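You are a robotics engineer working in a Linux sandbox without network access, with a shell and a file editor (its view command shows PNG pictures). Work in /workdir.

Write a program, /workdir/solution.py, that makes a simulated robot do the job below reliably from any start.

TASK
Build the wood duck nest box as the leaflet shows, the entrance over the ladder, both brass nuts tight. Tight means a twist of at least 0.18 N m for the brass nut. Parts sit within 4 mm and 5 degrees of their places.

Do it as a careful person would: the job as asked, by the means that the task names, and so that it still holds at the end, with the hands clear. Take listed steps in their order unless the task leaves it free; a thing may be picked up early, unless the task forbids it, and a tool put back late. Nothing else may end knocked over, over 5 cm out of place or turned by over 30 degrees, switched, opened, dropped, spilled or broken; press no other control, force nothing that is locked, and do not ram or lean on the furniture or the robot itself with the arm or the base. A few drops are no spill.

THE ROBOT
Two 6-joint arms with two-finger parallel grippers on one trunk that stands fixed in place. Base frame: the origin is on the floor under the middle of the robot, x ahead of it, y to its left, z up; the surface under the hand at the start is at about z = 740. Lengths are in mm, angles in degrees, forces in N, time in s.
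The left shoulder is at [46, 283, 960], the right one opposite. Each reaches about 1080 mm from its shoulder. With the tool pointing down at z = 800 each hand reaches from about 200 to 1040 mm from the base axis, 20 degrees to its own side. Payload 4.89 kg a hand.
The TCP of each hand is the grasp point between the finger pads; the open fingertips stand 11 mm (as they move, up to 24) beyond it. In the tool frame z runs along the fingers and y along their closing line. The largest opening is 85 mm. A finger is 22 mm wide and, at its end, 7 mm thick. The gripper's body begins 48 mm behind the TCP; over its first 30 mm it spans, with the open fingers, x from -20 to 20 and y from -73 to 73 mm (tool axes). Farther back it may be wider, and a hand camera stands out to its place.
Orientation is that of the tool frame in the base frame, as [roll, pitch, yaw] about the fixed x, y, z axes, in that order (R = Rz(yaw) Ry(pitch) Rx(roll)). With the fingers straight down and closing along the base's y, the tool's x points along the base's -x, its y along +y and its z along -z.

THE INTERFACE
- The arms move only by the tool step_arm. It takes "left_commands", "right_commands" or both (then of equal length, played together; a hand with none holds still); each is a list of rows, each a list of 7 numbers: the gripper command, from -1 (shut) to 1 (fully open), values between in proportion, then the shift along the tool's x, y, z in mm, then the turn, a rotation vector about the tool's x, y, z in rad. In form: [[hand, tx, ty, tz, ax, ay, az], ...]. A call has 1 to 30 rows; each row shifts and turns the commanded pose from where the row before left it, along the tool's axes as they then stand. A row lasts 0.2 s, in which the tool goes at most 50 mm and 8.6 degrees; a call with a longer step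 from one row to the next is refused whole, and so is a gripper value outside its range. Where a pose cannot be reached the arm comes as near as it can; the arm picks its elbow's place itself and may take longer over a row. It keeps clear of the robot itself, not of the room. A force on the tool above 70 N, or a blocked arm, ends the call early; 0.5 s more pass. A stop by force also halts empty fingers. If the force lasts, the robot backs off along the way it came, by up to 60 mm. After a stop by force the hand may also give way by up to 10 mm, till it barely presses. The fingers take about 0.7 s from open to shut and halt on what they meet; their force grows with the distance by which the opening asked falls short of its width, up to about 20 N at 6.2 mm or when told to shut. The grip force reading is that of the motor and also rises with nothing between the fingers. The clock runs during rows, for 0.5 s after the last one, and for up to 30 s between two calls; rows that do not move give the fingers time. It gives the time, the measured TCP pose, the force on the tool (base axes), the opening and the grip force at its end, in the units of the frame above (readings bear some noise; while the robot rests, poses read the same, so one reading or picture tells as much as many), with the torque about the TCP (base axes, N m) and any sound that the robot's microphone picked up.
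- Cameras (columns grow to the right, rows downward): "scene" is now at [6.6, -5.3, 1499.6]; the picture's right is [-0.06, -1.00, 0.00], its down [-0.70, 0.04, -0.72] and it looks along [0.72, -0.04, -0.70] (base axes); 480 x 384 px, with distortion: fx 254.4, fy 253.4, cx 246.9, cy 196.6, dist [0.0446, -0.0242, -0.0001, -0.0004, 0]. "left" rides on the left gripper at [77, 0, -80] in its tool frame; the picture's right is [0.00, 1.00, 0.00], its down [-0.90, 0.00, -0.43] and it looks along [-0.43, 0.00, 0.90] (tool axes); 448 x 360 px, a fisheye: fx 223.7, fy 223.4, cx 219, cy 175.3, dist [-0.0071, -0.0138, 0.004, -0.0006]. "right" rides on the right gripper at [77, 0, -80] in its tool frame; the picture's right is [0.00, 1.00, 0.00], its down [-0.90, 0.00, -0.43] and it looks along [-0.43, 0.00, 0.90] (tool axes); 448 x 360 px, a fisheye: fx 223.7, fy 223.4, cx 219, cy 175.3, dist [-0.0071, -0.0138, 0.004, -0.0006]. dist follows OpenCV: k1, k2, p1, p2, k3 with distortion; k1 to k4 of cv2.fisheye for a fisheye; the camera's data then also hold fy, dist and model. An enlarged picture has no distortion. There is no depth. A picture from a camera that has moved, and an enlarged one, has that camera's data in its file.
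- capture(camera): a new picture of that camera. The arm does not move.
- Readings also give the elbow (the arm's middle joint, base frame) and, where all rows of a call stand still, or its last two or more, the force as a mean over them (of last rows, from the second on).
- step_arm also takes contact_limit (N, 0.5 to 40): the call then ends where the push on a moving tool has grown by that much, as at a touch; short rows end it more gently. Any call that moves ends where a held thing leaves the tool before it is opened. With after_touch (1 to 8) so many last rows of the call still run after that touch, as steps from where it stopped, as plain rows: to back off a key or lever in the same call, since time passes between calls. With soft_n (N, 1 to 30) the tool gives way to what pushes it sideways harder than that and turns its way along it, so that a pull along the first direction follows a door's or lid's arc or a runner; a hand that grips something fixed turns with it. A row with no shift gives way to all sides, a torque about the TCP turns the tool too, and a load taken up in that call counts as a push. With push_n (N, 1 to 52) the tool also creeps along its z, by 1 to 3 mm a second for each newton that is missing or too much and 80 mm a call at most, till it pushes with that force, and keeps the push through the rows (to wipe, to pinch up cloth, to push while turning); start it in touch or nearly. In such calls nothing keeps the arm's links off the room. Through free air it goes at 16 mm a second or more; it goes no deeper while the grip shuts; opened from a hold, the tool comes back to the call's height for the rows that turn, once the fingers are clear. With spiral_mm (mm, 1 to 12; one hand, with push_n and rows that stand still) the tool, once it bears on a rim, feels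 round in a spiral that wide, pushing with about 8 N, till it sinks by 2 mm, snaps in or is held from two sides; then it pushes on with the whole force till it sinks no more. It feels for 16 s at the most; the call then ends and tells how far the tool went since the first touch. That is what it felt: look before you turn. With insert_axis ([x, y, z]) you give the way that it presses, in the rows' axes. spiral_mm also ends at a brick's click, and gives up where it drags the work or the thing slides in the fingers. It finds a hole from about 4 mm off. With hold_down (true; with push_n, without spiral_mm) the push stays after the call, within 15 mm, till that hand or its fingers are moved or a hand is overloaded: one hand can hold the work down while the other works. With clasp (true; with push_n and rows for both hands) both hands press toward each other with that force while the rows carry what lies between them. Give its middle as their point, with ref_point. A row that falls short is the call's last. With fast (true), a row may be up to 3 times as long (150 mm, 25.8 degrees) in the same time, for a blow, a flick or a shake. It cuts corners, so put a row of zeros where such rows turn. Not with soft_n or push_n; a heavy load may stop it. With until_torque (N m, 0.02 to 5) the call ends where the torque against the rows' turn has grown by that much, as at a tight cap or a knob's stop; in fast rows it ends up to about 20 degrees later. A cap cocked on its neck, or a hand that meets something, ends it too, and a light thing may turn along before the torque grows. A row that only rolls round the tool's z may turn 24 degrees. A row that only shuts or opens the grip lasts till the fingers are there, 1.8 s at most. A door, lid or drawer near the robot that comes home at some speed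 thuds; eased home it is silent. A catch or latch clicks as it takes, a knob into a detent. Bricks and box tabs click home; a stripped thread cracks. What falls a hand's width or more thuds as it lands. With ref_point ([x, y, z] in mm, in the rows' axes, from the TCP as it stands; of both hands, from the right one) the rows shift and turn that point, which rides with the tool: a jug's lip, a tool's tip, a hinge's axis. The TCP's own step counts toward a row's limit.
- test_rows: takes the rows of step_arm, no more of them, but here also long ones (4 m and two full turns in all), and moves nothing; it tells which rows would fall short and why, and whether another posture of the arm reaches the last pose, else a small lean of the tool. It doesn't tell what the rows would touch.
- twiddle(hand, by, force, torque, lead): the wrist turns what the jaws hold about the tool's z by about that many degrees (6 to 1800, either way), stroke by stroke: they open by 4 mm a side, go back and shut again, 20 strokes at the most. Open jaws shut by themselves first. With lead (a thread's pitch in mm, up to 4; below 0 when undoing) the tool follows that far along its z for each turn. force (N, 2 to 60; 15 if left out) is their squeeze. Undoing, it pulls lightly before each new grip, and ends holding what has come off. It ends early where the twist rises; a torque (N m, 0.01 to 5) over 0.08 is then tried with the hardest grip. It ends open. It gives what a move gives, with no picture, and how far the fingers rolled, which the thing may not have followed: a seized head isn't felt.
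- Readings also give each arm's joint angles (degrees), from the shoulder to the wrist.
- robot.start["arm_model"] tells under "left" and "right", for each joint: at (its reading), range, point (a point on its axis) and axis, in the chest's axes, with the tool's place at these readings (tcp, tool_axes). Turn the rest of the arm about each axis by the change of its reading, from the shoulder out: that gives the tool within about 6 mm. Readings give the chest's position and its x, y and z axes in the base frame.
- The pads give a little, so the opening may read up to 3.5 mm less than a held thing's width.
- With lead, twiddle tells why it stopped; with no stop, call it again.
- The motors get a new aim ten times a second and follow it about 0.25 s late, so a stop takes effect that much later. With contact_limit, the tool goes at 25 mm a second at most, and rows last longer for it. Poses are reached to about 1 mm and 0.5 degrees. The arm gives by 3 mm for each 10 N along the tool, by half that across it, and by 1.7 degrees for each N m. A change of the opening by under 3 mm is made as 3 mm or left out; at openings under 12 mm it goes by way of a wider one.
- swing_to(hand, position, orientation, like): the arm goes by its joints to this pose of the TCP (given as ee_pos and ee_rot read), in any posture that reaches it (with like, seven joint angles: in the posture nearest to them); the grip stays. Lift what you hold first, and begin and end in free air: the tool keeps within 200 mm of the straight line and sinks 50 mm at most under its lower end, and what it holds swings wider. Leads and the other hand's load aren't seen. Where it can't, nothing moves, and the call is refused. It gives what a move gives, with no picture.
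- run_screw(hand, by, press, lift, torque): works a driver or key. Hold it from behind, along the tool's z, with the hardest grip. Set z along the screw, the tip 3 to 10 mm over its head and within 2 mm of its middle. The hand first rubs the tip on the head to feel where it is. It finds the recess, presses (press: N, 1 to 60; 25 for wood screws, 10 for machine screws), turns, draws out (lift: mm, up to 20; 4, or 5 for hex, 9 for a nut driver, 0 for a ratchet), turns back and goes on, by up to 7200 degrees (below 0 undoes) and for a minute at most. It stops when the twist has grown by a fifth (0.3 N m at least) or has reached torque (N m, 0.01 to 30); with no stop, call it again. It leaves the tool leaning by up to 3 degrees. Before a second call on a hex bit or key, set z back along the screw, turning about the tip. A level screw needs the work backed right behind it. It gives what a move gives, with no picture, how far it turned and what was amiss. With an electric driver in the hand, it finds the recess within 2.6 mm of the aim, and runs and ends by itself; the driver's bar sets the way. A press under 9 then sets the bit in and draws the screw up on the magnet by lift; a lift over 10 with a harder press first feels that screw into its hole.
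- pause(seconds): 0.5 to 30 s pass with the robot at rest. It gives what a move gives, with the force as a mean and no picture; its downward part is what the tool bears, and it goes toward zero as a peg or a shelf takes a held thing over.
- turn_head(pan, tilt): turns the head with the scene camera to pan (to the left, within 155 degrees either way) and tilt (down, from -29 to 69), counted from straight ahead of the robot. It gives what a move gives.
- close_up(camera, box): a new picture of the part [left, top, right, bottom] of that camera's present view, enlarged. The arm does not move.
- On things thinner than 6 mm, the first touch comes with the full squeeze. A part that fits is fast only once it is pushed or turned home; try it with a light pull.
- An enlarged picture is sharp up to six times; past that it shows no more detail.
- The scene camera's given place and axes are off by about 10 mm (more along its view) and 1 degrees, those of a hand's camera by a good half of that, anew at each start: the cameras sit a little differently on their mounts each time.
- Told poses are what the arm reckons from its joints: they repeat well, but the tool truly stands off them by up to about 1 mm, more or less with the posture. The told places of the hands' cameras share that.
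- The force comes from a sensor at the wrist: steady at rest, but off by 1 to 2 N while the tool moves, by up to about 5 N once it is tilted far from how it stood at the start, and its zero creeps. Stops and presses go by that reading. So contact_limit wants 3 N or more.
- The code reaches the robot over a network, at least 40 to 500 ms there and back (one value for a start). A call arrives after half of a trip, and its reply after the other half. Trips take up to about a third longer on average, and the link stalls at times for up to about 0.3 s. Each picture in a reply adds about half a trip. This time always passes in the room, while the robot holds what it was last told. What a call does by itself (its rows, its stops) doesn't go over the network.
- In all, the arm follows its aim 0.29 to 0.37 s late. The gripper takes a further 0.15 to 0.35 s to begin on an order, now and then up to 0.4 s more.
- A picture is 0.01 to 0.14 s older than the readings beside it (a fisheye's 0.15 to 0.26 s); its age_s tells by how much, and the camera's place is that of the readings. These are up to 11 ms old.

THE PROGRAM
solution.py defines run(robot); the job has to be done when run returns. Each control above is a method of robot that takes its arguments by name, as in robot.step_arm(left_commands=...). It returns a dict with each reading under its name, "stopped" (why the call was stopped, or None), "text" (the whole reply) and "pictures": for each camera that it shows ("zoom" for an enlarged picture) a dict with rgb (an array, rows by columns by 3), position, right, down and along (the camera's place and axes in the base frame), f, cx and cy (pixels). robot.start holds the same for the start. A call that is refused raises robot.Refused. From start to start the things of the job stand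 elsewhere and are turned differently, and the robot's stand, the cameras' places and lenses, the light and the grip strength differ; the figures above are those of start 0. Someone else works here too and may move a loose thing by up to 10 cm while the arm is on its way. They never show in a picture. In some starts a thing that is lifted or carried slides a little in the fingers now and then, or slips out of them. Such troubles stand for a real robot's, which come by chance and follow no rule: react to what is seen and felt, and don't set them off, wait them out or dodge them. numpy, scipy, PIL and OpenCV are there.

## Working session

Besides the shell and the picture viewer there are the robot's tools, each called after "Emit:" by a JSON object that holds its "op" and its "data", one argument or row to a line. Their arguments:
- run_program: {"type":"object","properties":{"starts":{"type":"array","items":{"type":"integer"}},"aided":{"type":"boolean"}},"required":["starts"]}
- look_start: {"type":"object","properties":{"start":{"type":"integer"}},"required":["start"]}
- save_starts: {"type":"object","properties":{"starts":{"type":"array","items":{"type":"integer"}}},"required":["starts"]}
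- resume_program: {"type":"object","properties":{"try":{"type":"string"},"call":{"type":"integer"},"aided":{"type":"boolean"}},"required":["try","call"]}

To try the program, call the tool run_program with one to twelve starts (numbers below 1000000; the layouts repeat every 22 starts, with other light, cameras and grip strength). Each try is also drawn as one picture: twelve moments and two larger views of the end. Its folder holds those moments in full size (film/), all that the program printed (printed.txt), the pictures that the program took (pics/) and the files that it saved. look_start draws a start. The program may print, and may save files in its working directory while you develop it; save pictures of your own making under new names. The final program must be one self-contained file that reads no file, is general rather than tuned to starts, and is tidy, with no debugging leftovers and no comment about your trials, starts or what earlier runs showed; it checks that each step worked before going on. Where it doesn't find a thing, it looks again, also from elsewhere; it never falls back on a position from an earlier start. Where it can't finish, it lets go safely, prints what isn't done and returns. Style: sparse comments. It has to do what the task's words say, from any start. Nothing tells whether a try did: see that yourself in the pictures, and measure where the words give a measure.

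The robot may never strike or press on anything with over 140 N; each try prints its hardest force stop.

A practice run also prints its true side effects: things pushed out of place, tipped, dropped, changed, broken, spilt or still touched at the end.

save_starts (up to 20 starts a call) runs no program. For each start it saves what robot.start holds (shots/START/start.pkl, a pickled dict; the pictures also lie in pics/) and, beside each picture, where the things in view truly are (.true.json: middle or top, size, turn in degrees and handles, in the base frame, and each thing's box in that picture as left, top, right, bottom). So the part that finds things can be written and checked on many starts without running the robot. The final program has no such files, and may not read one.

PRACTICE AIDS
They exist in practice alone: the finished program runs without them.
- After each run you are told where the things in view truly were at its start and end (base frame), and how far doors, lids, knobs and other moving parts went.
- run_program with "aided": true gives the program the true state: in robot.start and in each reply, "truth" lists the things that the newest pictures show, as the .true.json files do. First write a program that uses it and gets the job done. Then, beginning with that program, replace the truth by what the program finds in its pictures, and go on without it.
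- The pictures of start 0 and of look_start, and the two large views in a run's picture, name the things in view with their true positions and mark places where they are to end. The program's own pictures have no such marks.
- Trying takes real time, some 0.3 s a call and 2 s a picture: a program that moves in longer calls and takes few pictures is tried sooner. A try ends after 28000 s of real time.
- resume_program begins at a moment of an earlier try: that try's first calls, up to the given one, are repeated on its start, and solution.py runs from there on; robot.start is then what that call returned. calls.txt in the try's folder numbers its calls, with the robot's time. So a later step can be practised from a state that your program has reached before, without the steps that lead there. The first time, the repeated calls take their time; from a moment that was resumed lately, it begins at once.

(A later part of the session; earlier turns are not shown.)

```bash
cd /workdir; cat src/f_rig.py src/g_grips.py src/h_bench.py
```

```text
# ---------------------------------------------------------------- moving and looking

LATE = 4  # rows from a slip till it is felt
WIDE, WHOLE = [99, 5, 339, 215], [94, 10, 344, 260]


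class Lost(Failed):
    """The part is no longer in the hand."""


class NoWay(Failed):
    """The arm can't get there without touching something."""


class Rig:
    """The robot, with what is known of the things around it and in its hands."""

    def __init__(self, robot):
        self.robot, self.start, self.state = robot, robot.start, robot.start
        self.arms = {h: Arm(h, robot.start) for h in HANDS}
        self.cameras = {name: Camera(name) for name in HANDS + ("scene",)}
        self.opening = dict.fromkeys(HANDS, 85.0)
        self.held = dict.fromkeys(HANDS)
        self.table = Body("table", solid(600, 900, -60, 0), shift(1100, 0, TABLE))
        self.things = []

    def call(self, name, **arguments):
        try:
            self.state = getattr(self.robot, name)(**arguments)
        except self.robot.Refused as why:
            raise Failed(f"{name} was refused: {why}") from why
        for hand in HANDS:
            if self.held[hand]:
                body, grip = self.held[hand]
                body.pose = self.tool(hand) @ inv(grip)
        return self.state["stopped"]

    def tool(self, hand):
        turn = Rotation.from_euler("xyz", self.state[f"{hand}_ee_rot"], degrees=True)
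        return frame(turn.as_matrix(), self.state[f"{hand}_ee_pos"])

    def gap(self, hand):
        return self.state.get(f"{hand}_finger_gap")

    def force(self, hand):
        return np.array(self.state.get(f"{hand}_mean force", self.state[f"{hand}_wrist_force"]))

    # -- planning

    def bulk(self, hand, poses, gap, load=None):
        arm = self.arms[hand]
        parts = [arm.links(arm.joints(poses)[0]), Boxes.of(HAND_BODY + fingers_shape(gap), poses)]
        return Boxes.join(parts + ([Boxes.of(load[0].shape, poses @ inv(load[1]))] if load else []))

    def obstacles(self, without=(), other_than=None):
        """The table and the things on it; with other_than, also the other arm."""
        parts = [Boxes.of(b.shape, b.pose) for b in [self.table] + self.things if b not in without]
        if other_than:
            hand = HANDS[other_than == "left"]
            parts.append(self.bulk(hand, self.tool(hand), self.gap(hand)))
        return Boxes.join(parts)

    def clearance(self, hand, poses, gap, obstacles, load=None):
        chunks = np.array_split(poses, len(poses) // 250 + 1)
        return np.concatenate([self.bulk(hand, c, gap, load).distance(obstacles) for c in chunks if len(c)] or [[]])

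    def route(self, hand, start, goal, gap, load, obstacles):
        """A fine path of tool poses that keeps clear of the obstacles, or None."""
        arm = self.arms[hand]
        ends, room = arm.joints(np.array([start, goal]))
        if room[1] < 0:
            return None
        stations = np.array([
            shift(*(unit((arm.base - M[:3, 3]) * (1, 1, 0)) * pull + (0, side, up))) @ M
            for M in arm.tool(np.linspace(*ends, 3)) for up in (0, 50, 120, 220, 330, 450)
            for pull in (0, 90, 200, 330) for side in (0, 130 * arm.mirror[1])]
            + [M @ shift(z=-back) for M in (start, goal) for back in (50, 100, 180)])
        q, room = arm.joints(stations)
        q = np.r_[ends, q[room > 3]]
        poses = arm.tool(q)
        free = self.clearance(hand, poses, gap, obstacles, load)
        if free[1] < 0:
            return None
        keep = np.r_[True, True, free[2:] > 22]
        q, tcp = q[keep], poses[keep, :3, 3]
        cost = np.maximum(np.linalg.norm(tcp[:, None] - tcp, axis=2) / 45, np.abs(q[:, None] - q).max(2) / 8) + 1.0
        legs = {}
        for _ in range(1200):
            nodes = shortest(cost, 0, 1)
            if nodes is None:
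                break
            for i, j in zip(nodes, nodes[1:]):
                if (i, j) not in legs:
                    path = arm.tool(np.linspace(q[i], q[j], int(cost[i, j] * 3)))
                    away = np.linalg.norm(path[:, None, :3, 3] - tcp[:2], axis=2)
                    needed = np.minimum((free[:2] - 1.5 + 0.15 * np.maximum(away - 45, 0)).min(1), 20)
                    if (self.clearance(hand, path, gap, obstacles, load) < needed).any():
                        cost[i, j] = np.inf
                        cost[:, [i, j]] += 0.15
                        break
                    legs[i, j] = path
            else:
                return [legs[leg] for leg in zip(nodes, nodes[1:])]
        return None

    # -- moving

    def play(self, hand, poses, opening=None, rest=0, **options):
        """Sends the tool through the poses, one a row; gives the reason if it was stopped."""
        if opening is not None:
            self.opening[hand] = opening
        moves = np.r_[strides(np.r_[[self.tool(hand)], poses]), np.zeros((rest, 6))]
        rows = [[self.opening[hand] / 42.5 - 1, *map(float, move)] for move in moves]
        for k in range(0, len(rows), 30):
            stopped = self.call("step_arm", **{f"{hand}_commands": rows[k:k + 30]}, **options)
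            if self.held[hand] and (self.gap(hand) < 1.5 or "left the tool" in str(stopped)):
                (body, grip), self.held[hand] = self.held[hand], None
                row = np.linalg.norm(np.array(poses)[:, :3, 3] - self.tool(hand)[:3, 3], axis=1).argmin()
                body.pose = poses[max(row - LATE, 0)] @ inv(grip)
                raise Lost(f"the {body.name} slipped out of the {hand} hand")
            if stopped:
                return stopped
        return None

    def straight(self, start, goal, step=30.0):
        return paced(between(start, goal, 1), step, step / 5.5)

    def line(self, hand, goal, step=30.0, **options):
        return self.play(hand, self.straight(self.tool(hand), goal, step), **options)

    def go(self, hand, goal, opening=None, by=(), rest=1):
        """Moves straight through the poses in by, then round all obstacles to the goal."""
        start, poses = self.tool(hand), []
        for pose in by:
            poses.append(self.straight(start, pose))
            start = pose
        load = self.held[hand]
        obstacles = self.obstacles([load[0]] if load else [], hand)
        legs = self.route(hand, start, goal, opening or self.gap(hand), load, obstacles)
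        if legs is None:
            raise NoWay(f"no clear way for the {hand} arm")
        poses += [paced(leg) for leg in legs]
        stopped = self.play(hand, np.concatenate(poses), opening, rest)
        if stopped:
            raise Failed(f"the {hand} arm was stopped on its way: {stopped}")

    def grip(self, hand, opening):
        self.opening[hand] = opening
        self.call("step_arm", **{f"{hand}_commands": [[opening / 42.5 - 1, 0, 0, 0, 0, 0, 0]]})
        return self.gap(hand)

    # -- looking

    def look(self, name, box=None):
        """A picture from that camera, or of a part of its view."""
        reply = self.robot.capture(camera=name) if box is None else self.robot.close_up(camera=name, box=box)
        return View(reply["pictures"]["zoom" if box else name], self.cameras[name], self.gap(name))

    def look_at(self, name, points):
        view = self.expected(name)
        size, uv = np.array(view.rgb.shape[1::-1]), view.project(points)
        low, high = np.clip([uv.min(0) - 6, uv.max(0) + 6], 0, size)
        half = np.clip((high - low) / 2, 30, 125)
        middle = np.clip((low + high) / 2, half, size - half)
        return self.look(name, [int(v) for v in np.r_[middle - half, middle + half]])

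    def expected(self, name, tool=None):
        """The geometry of that camera's whole view, now or with the tool at that pose."""
        view = View(self.start["pictures"][name], self.cameras[name], self.gap(name))
        if name in HANDS:
            view.own[0].pose = self.tool(name) if tool is None else tool
            view.told = view.own[0].pose @ CAMERA
        return view


# ---------------------------------------------------------------- ways to hold the parts

# poses: the tool's, in the part's axes; width: the part's, between the pads; opening: that of the approach
Grips = collections.namedtuple("Grips", "poses costs width opening")
Plan = collections.namedtuple("Plan", "hand grips grip goal")
HOVER = 55.0


def raised(tools, distance):
    """Tool poses drawn up in the plane of the pads."""
    closing, out = tools[..., :3, 1], tools.copy()
    out[..., :3, 3] += distance * unit(UP - closing[..., 2:] * closing)
    return out


def in_sight(grip, marks):
    x, _, z = apply(inv(grip), marks).T
    return ((x > 22) & (x - 77 < 0.29 * (z + 80))).any()


def pinches(shape, width, opening, lowest, spots, tilts, yaws=(0, 180), marks=None, axes=(np.eye(4),), scale=45):
    """Grips at the spots along x of the axes, with the fingertips down to lowest; best with a mark in sight."""
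    poses, costs = [], []
    for base, x, yaw, tilt in itertools.product(axes, spots, yaws, tilts):
        lean = math.radians(tilt)
        pose = (base @ flat(x, 0, lowest + 6 * math.cos(lean) + 11 * abs(math.sin(lean)), yaw) @ rot("y", tilt) @ DOWN
                @ shift(z=6 - fingertip(width)))
        poses.append(pose)
        costs.append((x / scale) ** 2 + (marks is not None and not in_sight(pose, marks)) * 2.0)
    poses = np.array(poses)
    free = Boxes.of(fingers_shape(opening) + HAND_BODY, poses).distance(Boxes.of(shape, np.eye(4))) > 1
    return Grips(poses[free], np.array(costs)[free], width, opening)


def both_ends(x, z):
    return [(-x, 0, z), (x, 0, z)]


def ends_up(z):
    return [shift(z=z) @ rot("y", turn) for turn in (90, -90)]


WALL_GRIPS = pinches(BOARD.shape, THICK, 30, HEIGHT - 29, steps(66, 11), steps(42, 7), marks=both_ends(106, HEIGHT))
TOP_GRIPS = pinches(TOP_BOARD.shape, THICK, 30, 35, steps(45, 3), steps(42, 7), marks=both_ends(106, 55))
LADDER_GRIPS = pinches(LADDER.shape, 50, 66, 2.5, steps(75, 15), steps(60, 5), marks=[(-100, 0, 9)])
PLUMB_GRIPS = pinches(STANDING.at(FOOT), 18, 64, 176, [0], steps(30, 10), axes=[FOOT])
ROOF_GRIPS = pinches(ROOF.shape, 20, 38, 14.5, steps(40, 10), steps(42, 7), marks=both_ends(WALL + 6, 12))
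BATTEN_GRIPS = pinches(BATTEN.shape, 44, 60, 2, steps(40, 10), steps(35, 7), marks=both_ends(WALL + 6, 12))
NUT_GRIPS = pinches(NUT.shape, 28, 42, 2, [0], steps(50, 5), range(0, 360, 15))
UPRIGHT_GRIPS = pinches(NUT.shape, 28, 46, 2, [0], [0], range(0, 360, 15))
FLOOR_GRIPS = pinches(FLOOR.shape, THICK, 34, 22, steps(60, 20), steps(45, 15),
                      axes=[flat(x, 0, PLATE, 90) for x in (-WALL, WALL)])

# For parts that have fallen: a board by a corner tab, its stud or an end.
ASKEW = [side * tilt for side in (1, -1) for tilt in (35, 45, 55, 65, 78, 90)]
TAB = LENGTH / 2 - WALL - NOTCH
TAB_GRIPS = pinches(BOARD.shape, TAB, 24, HEIGHT - 23, steps(7, 3.5), ASKEW, scale=7, axes=[
    flip @ flat(side * (LENGTH - TAB) / 2, 0, 0, 90) for side in (1, -1) for flip in either_side_up(BOARD)])
STUD_GRIPS = pinches(TOP_BOARD.shape, 6, 22, 60, steps(7, 3.5), ASKEW, scale=7, axes=[rot("z", 90)])
END_GRIPS = pinches(BOARD.shape, THICK, 30, 88, steps(15, 15), ASKEW, axes=ends_up(HEIGHT / 2))
TOP_END_GRIPS = pinches(TOP_BOARD.shape, THICK, 30, 92, steps(10, 10), ASKEW, axes=ends_up(40))
HOLDS = {
    BOARD.name: [WALL_GRIPS, TAB_GRIPS, END_GRIPS],
    ENTRANCE.name: [WALL_GRIPS, TAB_GRIPS, END_GRIPS],
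    TOP_BOARD.name: [TOP_GRIPS, STUD_GRIPS, TOP_END_GRIPS],
    LADDER.name: [LADDER_GRIPS],
    ROOF.name: [ROOF_GRIPS],
    BATTEN.name: [BATTEN_GRIPS],
    NUT.name: [NUT_GRIPS],
}


# ---------------------------------------------------------------- the workbench

class Missing(Failed):
    """The part is not where it was seen."""


class GiveUp(Failed):
    """Trying again is of no use."""


class Unseen(GiveUp):
    """The part shows nowhere."""


class Bench(Rig):
    """Finds, picks up and puts down the things on the table."""

    def __init__(self, robot):
        super().__init__(robot)
        self.lane, self.area, self.racks, self.ajar = None, None, {}, {}

    def parts(self, kind):
        return [b for b in self.things if b.kind is kind]

    def park(self, hand):
        home = shift(480, 620 * SIDE[hand], 1130) @ DOWN
        if apart(self.tool(hand), home)[0] > 10:
            self.go(hand, home)

    def call_up(self, hand):
        self.park(HANDS[hand == "left"])

    # -- looking round

    def survey(self):
        self.things = [Body("kit", solid(400, 900, 0, 170), shift(950, 0, TABLE))]
        for hand in HANDS:
            self.park(hand)
        scene = self.look("scene")
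        racks = Body("racks", together(full_rack(s).at(shift(y=s * RACK_SIDE)) for s in (1, -1)), shift(740, 0, TABLE))
        sweep(scene, racks, x=steps(120, 4), y=steps(260, 4), yaw=steps(1.5, 1.5))
        sweep(scene, racks, x=steps(8, 4), y=steps(48, 4), z=steps(20, 10), yaw=steps(1.5, 0.75))
        fit([scene], {racks: [10, 10, 10, 1, 1, 1]})
        self.lane = shift(*racks.pose[:2, 3], TABLE)
        views = []
        for hand in HANDS:
            views += self.survey_rack(hand)
        racks.pose = self.lane = shift(*np.mean([self.racks[h].pose[:3, 3] for h in HANDS], axis=0))
        x, y = self.lane[:2, 3]
        zooms = [self.look_at("scene", apply(self.lane, rectangle(250, 230, 40).edges[:, 0] + (60, side, 0)))
                 for side in (0, 400, -400)]
        calibrate(zooms, racks, [0.3, 0.3, 0, 0, 0, 0], extent=36)
        learn_grey(zooms, (x - 140, x + 460, y - 600, y + 600))
        hand = HANDS[int(y < 0)]
        self.go(hand, flat(x - 10, y, 1100, -90 * SIDE[hand]) @ DOWN)
        views += zooms + [self.look(hand, WIDE)]
        self.things = [b for h in HANDS for b in [self.racks[h]] + self.racks[h].boards]
        self.area = x - 180, x + 510, y - 660, y + 660
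        for kind in (FLOOR, ROOF, ROOF, BATTEN, LADDER, NUT, NUT):
            self.things.append(find(views, self.area, kind, self.things)
                               or self.search(Body.of(kind, self.lane), self.lane))
        self.area = find_table([scene], (x - 340, x + 760, y - 850, y + 850), self.things)
        leaflet = find_leaflet([scene], (x + 160, x + 700, *self.area[2:]), self.things)
        self.things += [leaflet] if leaflet else []

    def survey_rack(self, hand):
        """Measures a rack with that hand's camera, and the camera's mount with it."""
        side, views = SIDE[hand], []
        for x, y, z, yaw, tilt, margin in ((-40, 260, 390, -90, 0, 0), (20, 335, 310, 0, 10, 10), (-20, 470, 390, 85, 0, 0)):
            self.go(hand, self.lane @ flat(x, side * y, z, side * yaw) @ rot("y", tilt) @ DOWN)
            views.append(self.look(hand, [99 + margin, 20, 339 - margin, 220]))
        self.park(hand)
        rack = self.racks[hand] = Body("rack", full_rack(side), self.lane @ shift(y=side * RACK_SIDE))
        calibrate(views, rack, [20, 20, 0, 0, 0, 1], extent=39)
        x, y = self.lane[:2, 3]
        learn_grey(views, (x - 140, x + 460, y - 600, y + 600))
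        kinds = [ENTRANCE if hand == "left" else BOARD] + [BOARD] * 5 + [TOP_BOARD]
        rack.shape, rack.boards = RACK, [Body.of(kind, rack.pose @ slot(side, k)) for k, kind in enumerate(kinds)]
        return views

    def viewpoint(self, spot, used):
        """A hand and a pose from which its camera sees the spot, away from the places used; or None."""
        ray = unit(CAMERA[:3, :3] @ (0, -0.3, 1))
        turns = [rot("z", yaw) @ rot("y", tilt) @ DOWN for yaw in range(0, 360, 30) for tilt in (0, 15, 35, -20, -45)]
        tools = np.array([shift(*spot) @ turn @ shift(*(-CAMERA[:3, 3] - away * ray))
                          for turn in turns for away in (380, 290)])
        eyes = (tools @ CAMERA)[:, :3, 3]
        worse = (sum((np.linalg.norm(eyes - eye, axis=1) < 150) * 10.0 for eye in used) - eyes[:, 2] / 50
                 + (first_hit(eyes, spot - eyes, self.things) < 0.75) * 12.0)
        costs = {hand: self.access(hand, tools, 0, 85, self.obstacles(), 25) + worse for hand in HANDS}
        hand = min(HANDS, key=lambda h: costs[h].min() + (apart(self.tool(h), shift(*spot))[0]) / 300)
        return (hand, tools[costs[hand].argmin()]) if np.isfinite(costs[hand].min()) else None

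    def look_round(self, spot, used):
        views = []
        for _ in range(3):
            chosen = self.viewpoint(spot, used)
            if chosen:
                hand, pose = chosen
                used.append((pose @ CAMERA)[:3, 3])
                self.call_up(hand)
                with contextlib.suppress(NoWay):
                    self.go(hand, pose)
                    views.append(self.look(hand, WIDE))
        return views

    def search(self, body, around):
        """Looks for the body in one place after another, beginning where it is expected."""
        others = [b for b in self.things if b is not body]
        near, far, right, left = self.area
        spots = [(x, y) for x in (near + 150, near + 430) for y in np.linspace(right + 150, left - 150, 4)]
        spots.sort(key=lambda spot: np.linalg.norm(spot - around[:2, 3]))
        used = []
        for x, y in [around[:2, 3]] * 2 + spots:
            ground = 2000 - min(first_hit(np.array([x, y, 2000]), -UP[None], others)[0], 2000 - TABLE)
            spot = np.array([x, y, ground + 20])
            views = self.look_round(spot, used)
            if views and seek(views, body, others, self.area, spot):
                return body
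        raise Unseen(f"the {body.name} was not found")

    # -- choosing a grip

    def access(self, hand, tools, rise, gap, obstacles, margin=2.5):
        """The cost of working at these tool poses and rising from them; inf where the arm can't."""
        way = np.array([raised(tools, z) for z in np.linspace(0, rise, 1 + math.ceil(rise / 30))]
                       + [tools @ shift(z=-min(rise, HOVER))])
        room = self.arms[hand].joints(way)[1].min(0)
        cost, ok = np.full(len(tools), np.inf), (room > 5) & (tools[:, 2, 2] < -0.25)
        if ok.any():
            free = self.clearance(hand, way[:, ok].reshape(-1, 4, 4), gap, obstacles).reshape(len(way), -1).min(0)
            bulk, fingers = self.bulk(hand, tools[ok], gap), len(fingers_shape(gap).poses)
            height = (bulk.centre - bulk.extent())[..., 2] - TABLE
            free = np.minimum(free, height[:, :-fingers].min(1) - 5) * (height.min(1) > 0)
            cost[ok] = np.where(free > margin, 12 / room[ok] + 12 / np.maximum(free, 1), np.inf)
        return cost + 2.5 * (1 + tools[:, 2, 2]) + 12 * np.maximum(tools[:, 2, 2] + 0.7, 0)

    def plans(self, body, grips, goals, lift=HOVER, drop=HOVER, most=None):
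        """For each goal that the body can be carried to, the cost and the best plan."""
        obstacles, goals = self.obstacles([body, self.table]), np.array(goals)
        best = [(np.inf, None)] * len(goals)
        for hand in HANDS:
            costs = grips.costs + self.access(hand, body.pose @ grips.poses, lift, grips.opening, obstacles)
            usable = np.argsort(costs)[:np.isfinite(costs).sum()]
            usable = usable[::math.ceil(len(usable) / most) or 1] if most else usable
            if len(usable):
                tools = (goals[:, None] @ grips.poses[usable]).reshape(-1, 4, 4)
                total = costs[usable] + self.access(hand, tools, drop, grips.opening, obstacles).reshape(len(goals), -1)
                for k, row in enumerate(total):
                    if row.min() < best[k][0]:
                        best[k] = row.min(), Plan(hand, grips, grips.poses[usable[row.argmin()]], goals[k])
        return [option for option in best if option[1]]

    def plan(self, body, grips, goals, lift=HOVER, drop=HOVER):
        """The best way to carry the body to one of the goals, or None."""
        return min(self.plans(body, grips, goals, lift, drop), key=lambda option: option[0], default=(0, None))[1]

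    def free_spots(self, body, half, area, yaws, cell):
        """Poses on the table at which such an outline lies well clear of all but the body, the roomiest first."""
        near, far, right, left = self.area
        poses = np.array([flat(*p, yaw) for p in grid(area, TABLE, cell).reshape(-1, 3) for yaw in yaws])
        room = Boxes.of(solid(*np.add(half, 12), 0, 100), poses)
        low, high = (room.centre - room.extent())[:, 0], (room.centre + room.extent())[:, 0]
        free = np.min([room.distance(self.obstacles([body, self.table])), low[:, 0] - near, far - high[:, 0],
                       low[:, 1] - right, left - high[:, 1]], axis=0)
        return [poses[k] for k in np.argsort(-free.round(-1), kind="stable") if free[k] > 3]

    def places(self, body, attitudes):
        """Free places on the near part of the table for the body in these attitudes, with its turns."""
        half = np.abs(apply(attitudes[0], body.shape.edges)).max((0, 1))[:2]
        spots = self.free_spots(body, half, (self.area[0], 1000, *self.area[2:]), range(0, body.kind.period or 30, 30), 40)
        return [spot @ rot("z", turn) @ attitude for spot in spots[::len(spots) // 150 + 1]
                for turn in range(0, 360, body.kind.period or 90) for attitude in attitudes]

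    # -- handling

    def confirm(self, hand, body):
        """Measures the body from where the hand stands."""
        view, start = self.look_at(hand, apply(body.pose, body.shape.edges.reshape(-1, 3))), body.pose
        spread = [3, 3, 0, 0, 0, 1.5 * (body.kind is not NUT)] if body.level else [1, 1, 1, 0.5, 0.5, 0.5]
        share, count = fit([view], {body: spread}, self.things, reach=4)[body]
        if share < (0.36 if body.kind is FLOOR else 0.55) or count < 12:
            body.pose = start
            raise Missing(f"the {body.name} is not where it was")

    def take(self, body, plan):
        hand, grips = plan.hand, plan.grips
        self.call_up(hand)
        self.go(hand, raised(body.pose @ plan.grip, HOVER), grips.opening)
        self.confirm(hand, body)
        target = body.pose @ plan.grip
        self.line(hand, raised(target, HOVER - 22), 15)
        self.line(hand, target, 10, rest=1, contact_limit=6)
        if self.tool(hand)[2, 3] > target[2, 3] + 3 or abs(self.grip(hand, 0) - grips.width + 1) > 3.5:
            self.grip(hand, grips.opening)
            self.line(hand, raised(self.tool(hand), HOVER))
            raise Missing(f"the {hand} hand missed the {body.name}")
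        grip = inv(body.pose) @ self.tool(hand)
        grip[:3, 3] += grip[:3, 1] * ((plan.grip[:3, 3] - grip[:3, 3]) @ grip[:3, 1])
        self.held[hand], self.ajar[hand] = (body, grip), grips.opening

    def measure(self, hand):
        """Measures how the part lies in the fingers, where it may have slid or turned; gives the view."""
        (body, grip), view, tool = self.held[hand], self.look(hand, WHOLE), self.tool(hand)
        others, merit = [b for b in self.things if b is not body], 0.3
        held = Body(body.name, body.shape.at(inv(grip)), tool)
        slid = dict(x=steps(14, 2), z=steps(18, 2), pitch=steps(12, 2))
        swung = dict(roll=steps(14, 2), pitch=steps(36, 3), yaw=steps(14, 2))
        for ranges in ({}, slid, swung):
            held.pose = tool
            if ranges:
                sweep(view, held, others, **ranges)
            share = fit([view], {held: [2, 0.7, 2, 0.6, 2, 0.6]}, others, reach=4)[held][0]
            if share > merit:
                body.pose, merit = held.pose @ inv(grip), share + 0.08
            if share > (0.6 if body.kind is NUT else 0.75):
                break
        self.held[hand] = body, inv(body.pose) @ tool
        return view

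    def release(self, hand, away=None):
        self.held[hand] = None
        self.grip(hand, self.ajar[hand])
        self.line(hand, self.tool(hand) @ shift(z=-HOVER) if away is None else away, 20, rest=1)

    def set_down(self, hand, goal):
        """Stands or lays the held part at the goal."""
        body = self.held[hand][0]
        unsure = body.kind.colour == "cedar"
        self.line(hand, raised(self.tool(hand), HOVER), 15, rest=1)
        if unsure:
            self.measure(hand)
        self.go(hand, shift(z=35) @ goal @ self.held[hand][1])
        if unsure:
            self.measure(hand)
            self.line(hand, shift(z=15) @ goal @ self.held[hand][1], 10, rest=1)
        self.line(hand, shift(z=-2) @ goal @ self.held[hand][1], 10, contact_limit=4)
        self.release(hand, raised(self.tool(hand), HOVER))
        body.pose = goal
        body.face_up()
        self.confirm(hand, body)

    def put_down(self, hand):
        """Gets rid of what the hand holds, on a free place of the table."""
        body, grip = self.held[hand]
        if body.kind is FLOOR:
            body.pose = levelled(body.pose, TABLE)
            return self.release(hand)
        goals = np.array(self.places(body, either_side_up(body.kind))).reshape(-1, 4, 4)
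        costs = self.access(hand, goals @ grip, HOVER, self.ajar[hand], self.obstacles([body, self.table]))
        if not np.isfinite(costs).any():
            raise Failed(f"there is no room to put the {body.name} down")
        return self.set_down(hand, goals[costs.argmin()])

    def persist(self, body, action):
        """Does the action; after a mishap frees the hands, finds the body anew and begins again."""
        for _ in range(8):
            rest, mishap = body.pose, None
            try:
                for hand in HANDS:
                    if self.held[hand]:
                        self.put_down(hand)
                return action()
            except GiveUp:
                raise
            except Failed as trouble:
                print(f"{trouble}: trying again")
                mishap = trouble
            if not any(self.held.values()):
                around, body.pose = body.pose, rest if isinstance(mishap, Lost) else body.pose
                self.search(body, around)
        raise GiveUp(f"the {body.name} could not be handled")
```

```bash
cd /workdir; cat src/i_job.py
```

```text
# ---------------------------------------------------------------- the job

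TIGHT = 0.3  # N m
LEAD_IN = 5.0  # height over the batten at which a nut meets the thread


def either_way(place):
    return [place, place @ rot("z", 180)]


class Job(Bench):
    """The box's axes are the floor's: the ladder and the entrance are on its +y side."""

    def __init__(self, robot):
        super().__init__(robot)
        self.box, self.nearer, self.nuts, self.studs = None, None, {}, {}

    def steps(self):
        yield "finding the parts", self.begin
        yield "the ladder", self.ladder
        yield "bringing the floor within reach", lambda: self.slide(self.site())
        yield "standing the ladder upright", self.plumb
        for layer in range(3):
            for hand in ("left", "right"):
                name = "front" if hand == "left" else "back"
                yield f"{name} wall {layer + 1}", functools.partial(self.wall, hand, layer)
            for hand in ("right", "left"):
                yield f"a side wall {layer + 1}", functools.partial(self.side_wall, hand, layer)
        for hand in HANDS:
            yield f"the {hand} top board", functools.partial(self.top_board, hand)
        for side in (1, -1):
            yield "a roof half", functools.partial(self.roof, side)
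        yield "the batten", self.batten
        for hand in ("right", "left"):
            yield f"the {hand} nut", functools.partial(self.nut, hand)

    # -- making room

    def begin(self):
        self.survey()
        self.box, = self.parts(FLOOR)
        self.nearer = HANDS[int(self.lane[1, 3] < 0)]
        self.nuts = dict(zip(HANDS, sorted(self.parts(NUT), key=lambda nut: -nut.pose[1, 3])))

    def put_aside(self, hand):
        """Takes a nut out of the lane, to lie beyond the rack on the side of the arm that will screw it on."""
        nut, y = self.nuts[hand], self.lane[1, 3]
        stud = apply(self.site(), (0, SIDE[hand] * WALL, 0))

        def plan():
            for side in np.copysign(1, stud[1]) * np.array([1, -1]):
                bounds = sorted(y + side * d for d in (520, 640))
                spots = self.free_spots(nut, NUT.half, (self.area[0] + 50, 900, *bounds), [0], 8)[:4]
                goals = [s @ rot("z", a) @ flip for s in spots for a in (0, 90, 180, 270) for flip in either_side_up(NUT)]
                chosen = goals and self.plan(nut, NUT_GRIPS, goals)
                if chosen:
                    return chosen
            return None

        def attempt():
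            if abs(nut.pose[1, 3] - y) < 250:
                chosen = self.with_room(plan)
                self.take(nut, chosen)
                self.set_down(chosen.hand, chosen.goal)

        try:
            self.persist(nut, attempt)
        except Unseen as why:
            print(f"{why}: it may show once the racks are empty")
            self.things.remove(nut)

    def with_room(self, plan):
        """Gives the plan; where there is none, first slides the floor to where there is one."""
        chosen, start = plan(), self.box.pose
        if chosen:
            return chosen
        poses = [self.lane @ flat(x, y, 0, yaw) for x in (120, 160, 200, 240) for y in (0, -30, 30)
                 for yaw in (0, 90, -90, 180)]
        for pose in sorted(poses, key=lambda p: np.dot(apart(start, p), (1, 2))):
            self.box.pose = pose
            chosen = plan()
            self.box.pose = start
            if chosen and self.slideway(pose) is not None:
                self.slide(pose)
                break
        chosen = plan()
        if chosen is None:
            raise Failed("no grip is within reach")
        return chosen

    def slideway(self, goal):
        """Poses by which the floor can slide to the goal, or None."""
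        start = self.box.pose
        turn = wrap(yaw_of(goal) - yaw_of(start))
        yaws = yaw_of(start) + np.linspace(0, turn, 2 + int(abs(turn) / 6))
        spots = apply(self.lane, grid((-80, 330, -100, 101), 0, 10))
        poses = np.array([rot("z", yaw) for yaw in yaws]) + np.zeros(spots.shape[:2] + (1, 1, 1))
        poses[..., :3, 3] = spots[:, :, None]
        obstacles = self.obstacles([self.box, self.table])
        free = np.array([Boxes.of(solid(125, 125, 0, 74), row.reshape(-1, 4, 4)).distance(obstacles) for row in poses])
        free = free.reshape(poses.shape[:3])
        cells, poses, free = np.argwhere(free > 3), poses[free > 3], free[free > 3]
        tree = cKDTree(cells)
        graph = tree.sparse_distance_matrix(tree, 1.8, output_type="coo_matrix")
        graph.data *= 1 + (14 / free[graph.col]) ** 2
        first, last = (int((np.linalg.norm(poses[:, :2, 3] - M[:2, 3], axis=1) + 15 * np.abs(cells[:, 2] - k)).argmin())
                       for M, k in ((start, 0), (goal, len(yaws) - 1)))
        nodes = shortest(graph, first, last)
        if nodes is None or apart(poses[first], start)[0] > 25 or apart(poses[last], goal)[0] > 25:
            return None
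        way = np.r_[[[*start[:3, 3], yaws[0]]], np.c_[poses[nodes, :3, 3], yaws[cells[nodes, 2]]], [[*goal[:3, 3], yaws[-1]]]]
        for _ in range(3):
            way[1:-1] = (way[:-2] + way[1:-1] + way[2:]) / 3
        return np.array([flat(*pose) for pose in way])

    def haul(self, path):
        """The grip that takes the floor furthest along the path, and the poses that it covers."""
        own, obstacles = Boxes.of(self.box.shape, np.eye(4)), self.obstacles([self.box, self.table])
        options, opening = [], FLOOR_GRIPS.opening
        for hand in HANDS:
            costs = FLOOR_GRIPS.costs + self.access(hand, path[0] @ FLOOR_GRIPS.poses, HOVER, opening, obstacles)
            for grip, cost in zip(FLOOR_GRIPS.poses[costs < np.inf], costs[costs < np.inf]):
                tools = path @ grip
                room = np.minimum(*(self.arms[hand].joints(shift(z=z) @ tools)[1] for z in (0, HOVER)))
                options.append((np.r_[room > 5, False].argmin() - 1.5 * cost, hand, grip, cost, room))
        best, merit = None, -np.inf
        for hope, hand, grip, cost, room in sorted(options, key=lambda option: -option[0]):
            if hope <= merit:
                break
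            bulk = self.bulk(hand, path @ grip, opening)
            count = np.r_[(room > 5) & (bulk.distance(obstacles) > 8) & (bulk.within(path).distance(own) > 6), False].argmin()
            if count > 1 and count - 1.5 * cost > merit:
                best, merit = Plan(hand, FLOOR_GRIPS, grip, path[:count]), count - 1.5 * cost
        return best

    def slide(self, goal):
        def attempt():
            path = self.slideway(goal)
            plan = None if path is None else self.haul(path)
            if plan is None:
                raise Failed("the floor can't be slid into place")
            self.take(self.box, plan)
            stopped = self.play(plan.hand, paced(plan.goal @ self.held[plan.hand][1], 14, 4), rest=1)
            self.put_down(plan.hand)
            if stopped:
                raise Missing("the floor was held up")
            self.confirm(plan.hand, self.box)

        for _ in range(8):
            distance, angle = apart(self.box.pose, goal)
            if distance < 7 and angle < 3:
                return
            self.persist(self.box, attempt)
        raise Failed("the floor does not follow the hand")

    def site(self):
        y = self.lane[1, 3]
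        return flat(self.area[0] + 115, y - np.clip(0.4 * y, 0, 36), TABLE, 0)

    def bring_near(self, body, plan):
        """Gives the plan; where there is none, first lays or stands the body where there is one."""
        for _ in range(4):
            chosen = plan()
            if chosen:
                return chosen
            standing = functools.partial(self.relay, body, either_side_up(body.kind), plan, 60)
            relay = standing()
            if not relay and body.kind.colour == "cedar":
                relay = self.relay(body, on_either_face(body.kind), standing, 8)
            if relay:
                self.take(body, relay)
                self.set_down(relay.hand, relay.goal)
            elif body.kind is ROOF and body.level:
                self.draw(body)
            else:
                break
        raise Failed(f"the {body.name} can't be brought to its place")

    def relay(self, body, attitudes, plan, most):
        """A way to put the body down at a place from which the plan works, or None."""
        start, goals, tried = body.pose, self.places(body, attitudes), set()
        if body.kind is NUT:
            goals += [self.box.pose @ flat(-105, 0, RIDGE + 12, yaw) for yaw in range(0, 360, 60)]
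        options = [option for grips in HOLDS[body.name] for option in self.plans(body, grips, goals, most=24)]
        for _, relay in sorted(options, key=lambda option: option[0] + apart(option[1].goal, self.lane)[0] / 150):
            spot = (*relay.goal[:2, 3].round(), round(yaw_of(relay.goal)) % (body.kind.period or 1))
            if spot in tried or len(tried) >= most:
                continue
            tried.add(spot)
            body.pose = relay.goal
            body.face_up()
            works, body.pose = plan(), start
            if works and self.route(relay.hand, raised(start @ relay.grip, HOVER), shift(z=35) @ relay.goal @ relay.grip,
                                    relay.grips.width, (body, relay.grip), self.obstacles([body])):
                return relay
        return None

    def draw(self, body):
        """Presses on the roof half and draws it toward the robot."""
        obstacles, options = self.obstacles([body, self.table]), []
        for hand, side, x, tilt in itertools.product(HANDS, (0, 180), (-30, 0, 30), (20, 28, 36)):
            touch = body.pose @ rot("z", side) @ shift(x, -42, 12 + 11 * math.sin(math.radians(tilt)))
            tool = touch @ rot("z", 90) @ rot("y", -tilt) @ DOWN @ shift(z=-fingertip(60))
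            cost = self.access(hand, tool[None], 30, 60, obstacles)[0] + abs(x) / 30 + abs(tilt - 28) / 16
            for length, angle in itertools.product((40, 70, 100), (-30, 0, 30)):
                move = apply(rot("z", angle), unit((self.arms[hand].base - tool[:3, 3]) * (1, 1, 0))) * length
                slid = between(body.pose, shift(*move) @ body.pose, 5)
                if cost < np.inf and Boxes.of(body.shape, slid).distance(obstacles)[1:].min() > 15:
                    options.append((cost - length / 40 + abs(angle) / 60, hand, inv(body.pose) @ tool, move))
        if not options:
            raise Failed(f"the {body.name} is out of reach")
        _, hand, touch, move = min(options, key=lambda option: option[0])
        self.call_up(hand)
        self.go(hand, shift(z=30) @ body.pose @ touch, 60)
        self.confirm(hand, body)
        self.line(hand, shift(z=-6) @ body.pose @ touch, 10, contact_limit=5)
        self.press(hand, 8)
        self.line(hand, shift(*move) @ self.tool(hand), 6, push_n=8, insert_axis=self.downward(hand))
        body.pose = shift(*move) @ body.pose
        self.line(hand, shift(z=HOVER) @ self.tool(hand), 20)
        self.line(hand, shift(z=HOVER) @ body.pose @ touch, 20, rest=1)
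        self.confirm(hand, body)

    # -- building

    def downward(self, hand):
        return [float(v) for v in -self.tool(hand)[2, :3]]

    def press(self, hand, force, **options):
        return self.play(hand, [self.tool(hand)], rest=3, push_n=force, insert_axis=self.downward(hand), **options)

    def sight(self, view):
        """Where the box shows in the view; its known place follows while it is bare, or if it has been moved."""
        others = [b for b in self.things if b is not self.box]
        for extent in (0, 104):
            shown = self.box.at(self.box.pose)
            if extent:
                sweep(view, shown, others, x=steps(extent, 4), y=steps(extent, 4), yaw=steps(4, 2))
            share, count = fit([view], {shown: [2, 2, 0, 0, 0, 0.7]}, others, reach=4)[shown]
            moved = np.dot(apart(shown.pose, self.box.pose), (1, 2)) > 4.5
            if share > 0.6 and count > 150 and moved or share > 0.5 and self.box.shape is FLOOR.shape:
                self.box.pose = shown.pose
            if share > 0.45 or count < 150:
                return shown.pose if apart(shown.pose, self.box.pose)[0] < 3 else self.box.pose
        return self.box.pose

    def seat(self, hand, goal, entry, spiral):
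        """Lowers the held part from the height where it enters; tells whether it went home."""
        body, grip = self.held[hand]
        self.line(hand, shift(z=entry + 6) @ goal @ grip, 10, rest=1)
        self.line(hand, shift(z=-5) @ goal @ grip, 10, contact_limit=6)
        home = goal[2, 3] + min(6, entry / 2)
        if body.pose[2, 3] > home:
            self.press(hand, 8, spiral_mm=spiral)
        return body.pose[2, 3] < home

    def fit_in(self, hand, place, entry, lift, aside):
        """Carries the held part beside its place, measures both and lowers it home."""
        body = self.held[hand][0]
        for trust, spiral in ((1 if body.kind is NUT else 0.5, 4), (1, 6), (0, 8), (0.5, 10)):
            known, over = self.box.pose, shift(*aside) @ self.box.pose @ place
            self.go(hand, over @ self.held[hand][1], by=[raised(self.tool(hand), lift)])
            shown = self.sight(self.measure(hand))
            goal = between(self.box.pose, shown, [trust])[0] @ place
            if apart(known, self.box.pose)[0] < 12 and self.seat(hand, goal, entry, spiral):
                return
            lift = max(over[2, 3] - body.pose[2, 3], 0)
        raise Failed(f"the {body.name} does not go home")

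    def offset(self, body, places):
        """The place that the body sits in and how it lies off it (box axes), or None."""
        pose = inv(self.box.pose) @ body.pose
        place = min(places, key=lambda p: apart(p, pose)[1])
        middle = apply(place, body.shape.edges.reshape(-1, 3).mean(0))
        off = pose @ inv(place)
        moved = apply(off, middle) - middle
        if np.linalg.norm(moved) > (9 if body.kind is LADDER else 3.5) or apart(place, pose)[1] > 5:
            return None
        return place, shift(*middle) @ flat(*moved[:2], 0, yaw_of(off)) @ shift(*-middle)

    def install(self, body, grips, places, entry, lift=HOVER, aside=(0, 0)):
        """Makes the body part of the box, in one of the places (box axes); gives how it lies off that."""
        def plan():
            return self.plan(body, grips, [self.box.pose @ p for p in places], lift, max(entry + 15, HOVER))

        def attempt():
            if self.offset(body, places):
                return
            chosen = self.with_room(plan) if body.kind is LADDER and body.level else self.bring_near(body, plan)
            hand, place = chosen.hand, inv(self.box.pose) @ chosen.goal
            self.take(body, chosen)
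            self.fit_in(hand, place, entry, lift, (*aside, entry + 15))
            self.release(hand)
            spread = [1.5, 1.5, 0.7, 0.5, 0.3, 0.5]
            share = fit([self.look(hand, WHOLE)], {body: spread}, self.things, reach=4)[body][0]
            if share < 0.55 or not self.offset(body, places):
                raise Missing(f"the {body.name} is not seen in its place")

        self.persist(body, attempt)
        place, off = self.offset(body, places)
        self.things.remove(body)
        self.box.shape += body.shape.at(place if body.kind is LADDER else off @ place)
        return off

    def ladder(self):
        for hand in sorted(HANDS, key=lambda h: abs(self.nuts[h].pose[1, 3] - self.lane[1, 3])):
            self.put_aside(hand)
        self.install(self.parts(LADDER)[0], LADDER_GRIPS, [place @ ON_END for place in either_way(FOOT)], 25)

    def plumb(self):
        """The ladder can come to rest leaning in its socket; a pinch across its top rights it."""
        plan = self.plan(self.box, PLUMB_GRIPS, [self.box.pose])
        if plan is None:
            raise Failed("the ladder's top is out of reach")
        hand, self.ajar[plan.hand] = plan.hand, PLUMB_GRIPS.opening
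        self.call_up(hand)
        self.go(hand, shift(z=HOVER) @ self.box.pose @ plan.grip, PLUMB_GRIPS.opening)
        for _ in range(4):
            view, floor = self.look(hand, WHOLE), Body.of(FLOOR, self.box.pose)
            ladder = Body("ladder", STANDING, floor.pose @ FOOT)
            sweep(view, ladder, [floor], roll=steps(5, 0.5))
            found = fit([view], {ladder: [1, 1, 0, 2, 0.3, 0.5], floor: [2, 2, 0, 0, 0, 1]}, reach=3)
            if found[floor][0] > 0.6:
                self.box.pose = between(self.box.pose, floor.pose, [0.5])[0]
            middle = apply(inv(floor.pose @ FOOT) @ ladder.pose, 100 * UP)
            if found[ladder][0] > 0.5 and abs(middle[1]) < 2.2:
                return
            if not self.line(hand, floor.pose @ plan.grip, 10, rest=1, contact_limit=4):
                self.grip(hand, 0)
            self.release(hand)
        raise Failed("the ladder does not stand upright")

    def next_board(self, hand, kind):
        return next(b for b in self.racks[hand].boards if b in self.things and b.kind is kind)

    def wall(self, hand, layer):
        board = self.next_board(hand, ENTRANCE if (hand, layer) == ("left", 2) else BOARD)
        place = shift(0, SIDE[hand] * WALL, PLATE + layer * HEIGHT)
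        self.install(board, WALL_GRIPS, either_way(place), 55, HEIGHT + 15, (0, 18 * SIDE[hand]))

    def side_wall(self, hand, layer):
        place = flat(WALL if hand == self.nearer else -WALL, 0, PLATE + (layer + 0.5) * HEIGHT, 90)
        self.install(self.next_board(hand, BOARD), WALL_GRIPS, either_way(place), 55, HEIGHT + 15, (-18, 0))

    def top_board(self, hand):
        board, place = self.next_board(hand, TOP_BOARD), shift(0, SIDE[hand] * WALL, PLATE + 3 * HEIGHT)
        off = self.install(board, TOP_GRIPS, either_way(place), 55, 70, (0, 18 * SIDE[hand]))
        self.studs[hand] = (off @ place)[:2, 3]

    def onto_pegs(self, body, grips, place, entry, aside=(0, 0)):
        """Installs a part where the top boards truly stand, and learns from it where their studs are."""
        front, back = self.studs["left"], self.studs["right"]
        crown = flat(*(front + back) / 2, 0, math.degrees(math.atan2(back[0] - front[0], front[1] - back[1])))
        off = self.install(body, grips, either_way(crown @ place), entry, HOVER, aside)
        for hand in HANDS:
            self.studs[hand] = (self.studs[hand] + (off @ crown @ shift(y=SIDE[hand] * WALL))[:2, 3]) / 2

    def roof(self, side):
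        half = max(self.parts(ROOF), key=lambda roof: SIDE[self.nearer] * roof.pose[1, 3])
        self.onto_pegs(half, ROOF_GRIPS, flat(side * DOWEL, 0, RIDGE, 90), 18, (10 * side, 0))

    def batten(self):
        self.onto_pegs(self.parts(BATTEN)[0], BATTEN_GRIPS, flat(0, 0, RIDGE + 12, 90), 25)

    def nut(self, side):
        nut, thread = self.nuts[side], shift(*self.studs[side], RIDGE + 24 + LEAD_IN)
        if nut not in self.things:
            self.things.append(self.search(nut, nut.pose))

        def plan():
            return self.plan(nut, UPRIGHT_GRIPS, [self.box.pose @ thread @ rot("z", a) for a in range(0, 360, 60)], drop=16)

        def attempt():
            chosen = self.bring_near(nut, plan)
            hand, place, tool = chosen.hand, inv(self.box.pose) @ chosen.goal, chosen.goal @ chosen.grip
            inward = unit((self.arms[hand].base - tool[:3, 3]) * (1, 1, 0))
            self.take(nut, chosen)
            self.fit_in(hand, place, 8, HOVER, 8 * inward - 26 * tool[:3, 0] + 20 * UP)
            return hand

        self.tighten(self.persist(nut, attempt), shift(z=-LEAD_IN) @ thread)

    def tighten(self, hand, place):
        (nut, grip), self.held[hand] = self.held[hand], None
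        upright = self.tool(hand)
        for _ in range(3):
            stops = (self.call("twiddle", hand=hand, by=1800, lead=1, torque=TIGHT) for _ in range(5))
            tight = "twist" in next(filter(None, stops), "")
            self.release(hand, shift(z=22) @ self.tool(hand))
            view, nut.pose = self.look(hand, WHOLE), self.box.pose @ place
            sweep(view, nut, self.things, z=steps(12, 1))
            share = fit([view], {nut: [0.7, 0.7, 4, 1, 1, 0]}, self.things, reach=3)[nut][0]
            height = nut.pose[2, 3] - TABLE - place[2, 3]
            if tight and share > 0.45 and height < 3:
                self.things.remove(nut)
                self.box.shape += nut.shape.at(place)
                return
            upright[2, 3] = TABLE + place[2, 3] + max(height, 0) + abs(grip[2, 3])
            self.line(hand, upright, 10, contact_limit=4)
            self.call("twiddle", hand=hand, by=-450, lead=-1)
        raise Failed("the nut does not come tight")

    def clear_hands(self):
        for hand in HANDS:
            with contextlib.suppress(Failed):
                if self.held[hand]:
                    self.put_down(hand)
            with contextlib.suppress(Failed):
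                if self.held[hand]:
                    self.line(hand, shift(z=TABLE - self.tool(hand)[2, 3]) @ self.tool(hand), 10, contact_limit=4)
                    self.release(hand)
            with contextlib.suppress(Failed):
                self.park(hand)


def run(robot):
    job = Job(robot)
    to_do = list(job.steps())
    try:
        while to_do:
            to_do[0][1]()
            to_do.pop(0)
    except Failed as why:
        print(f"Stopped: {why}. Not done: {', '.join(name for name, _ in to_do)}.")
    else:
        print("The nest box is built and both nuts are tight.")
    job.clear_hands()
```

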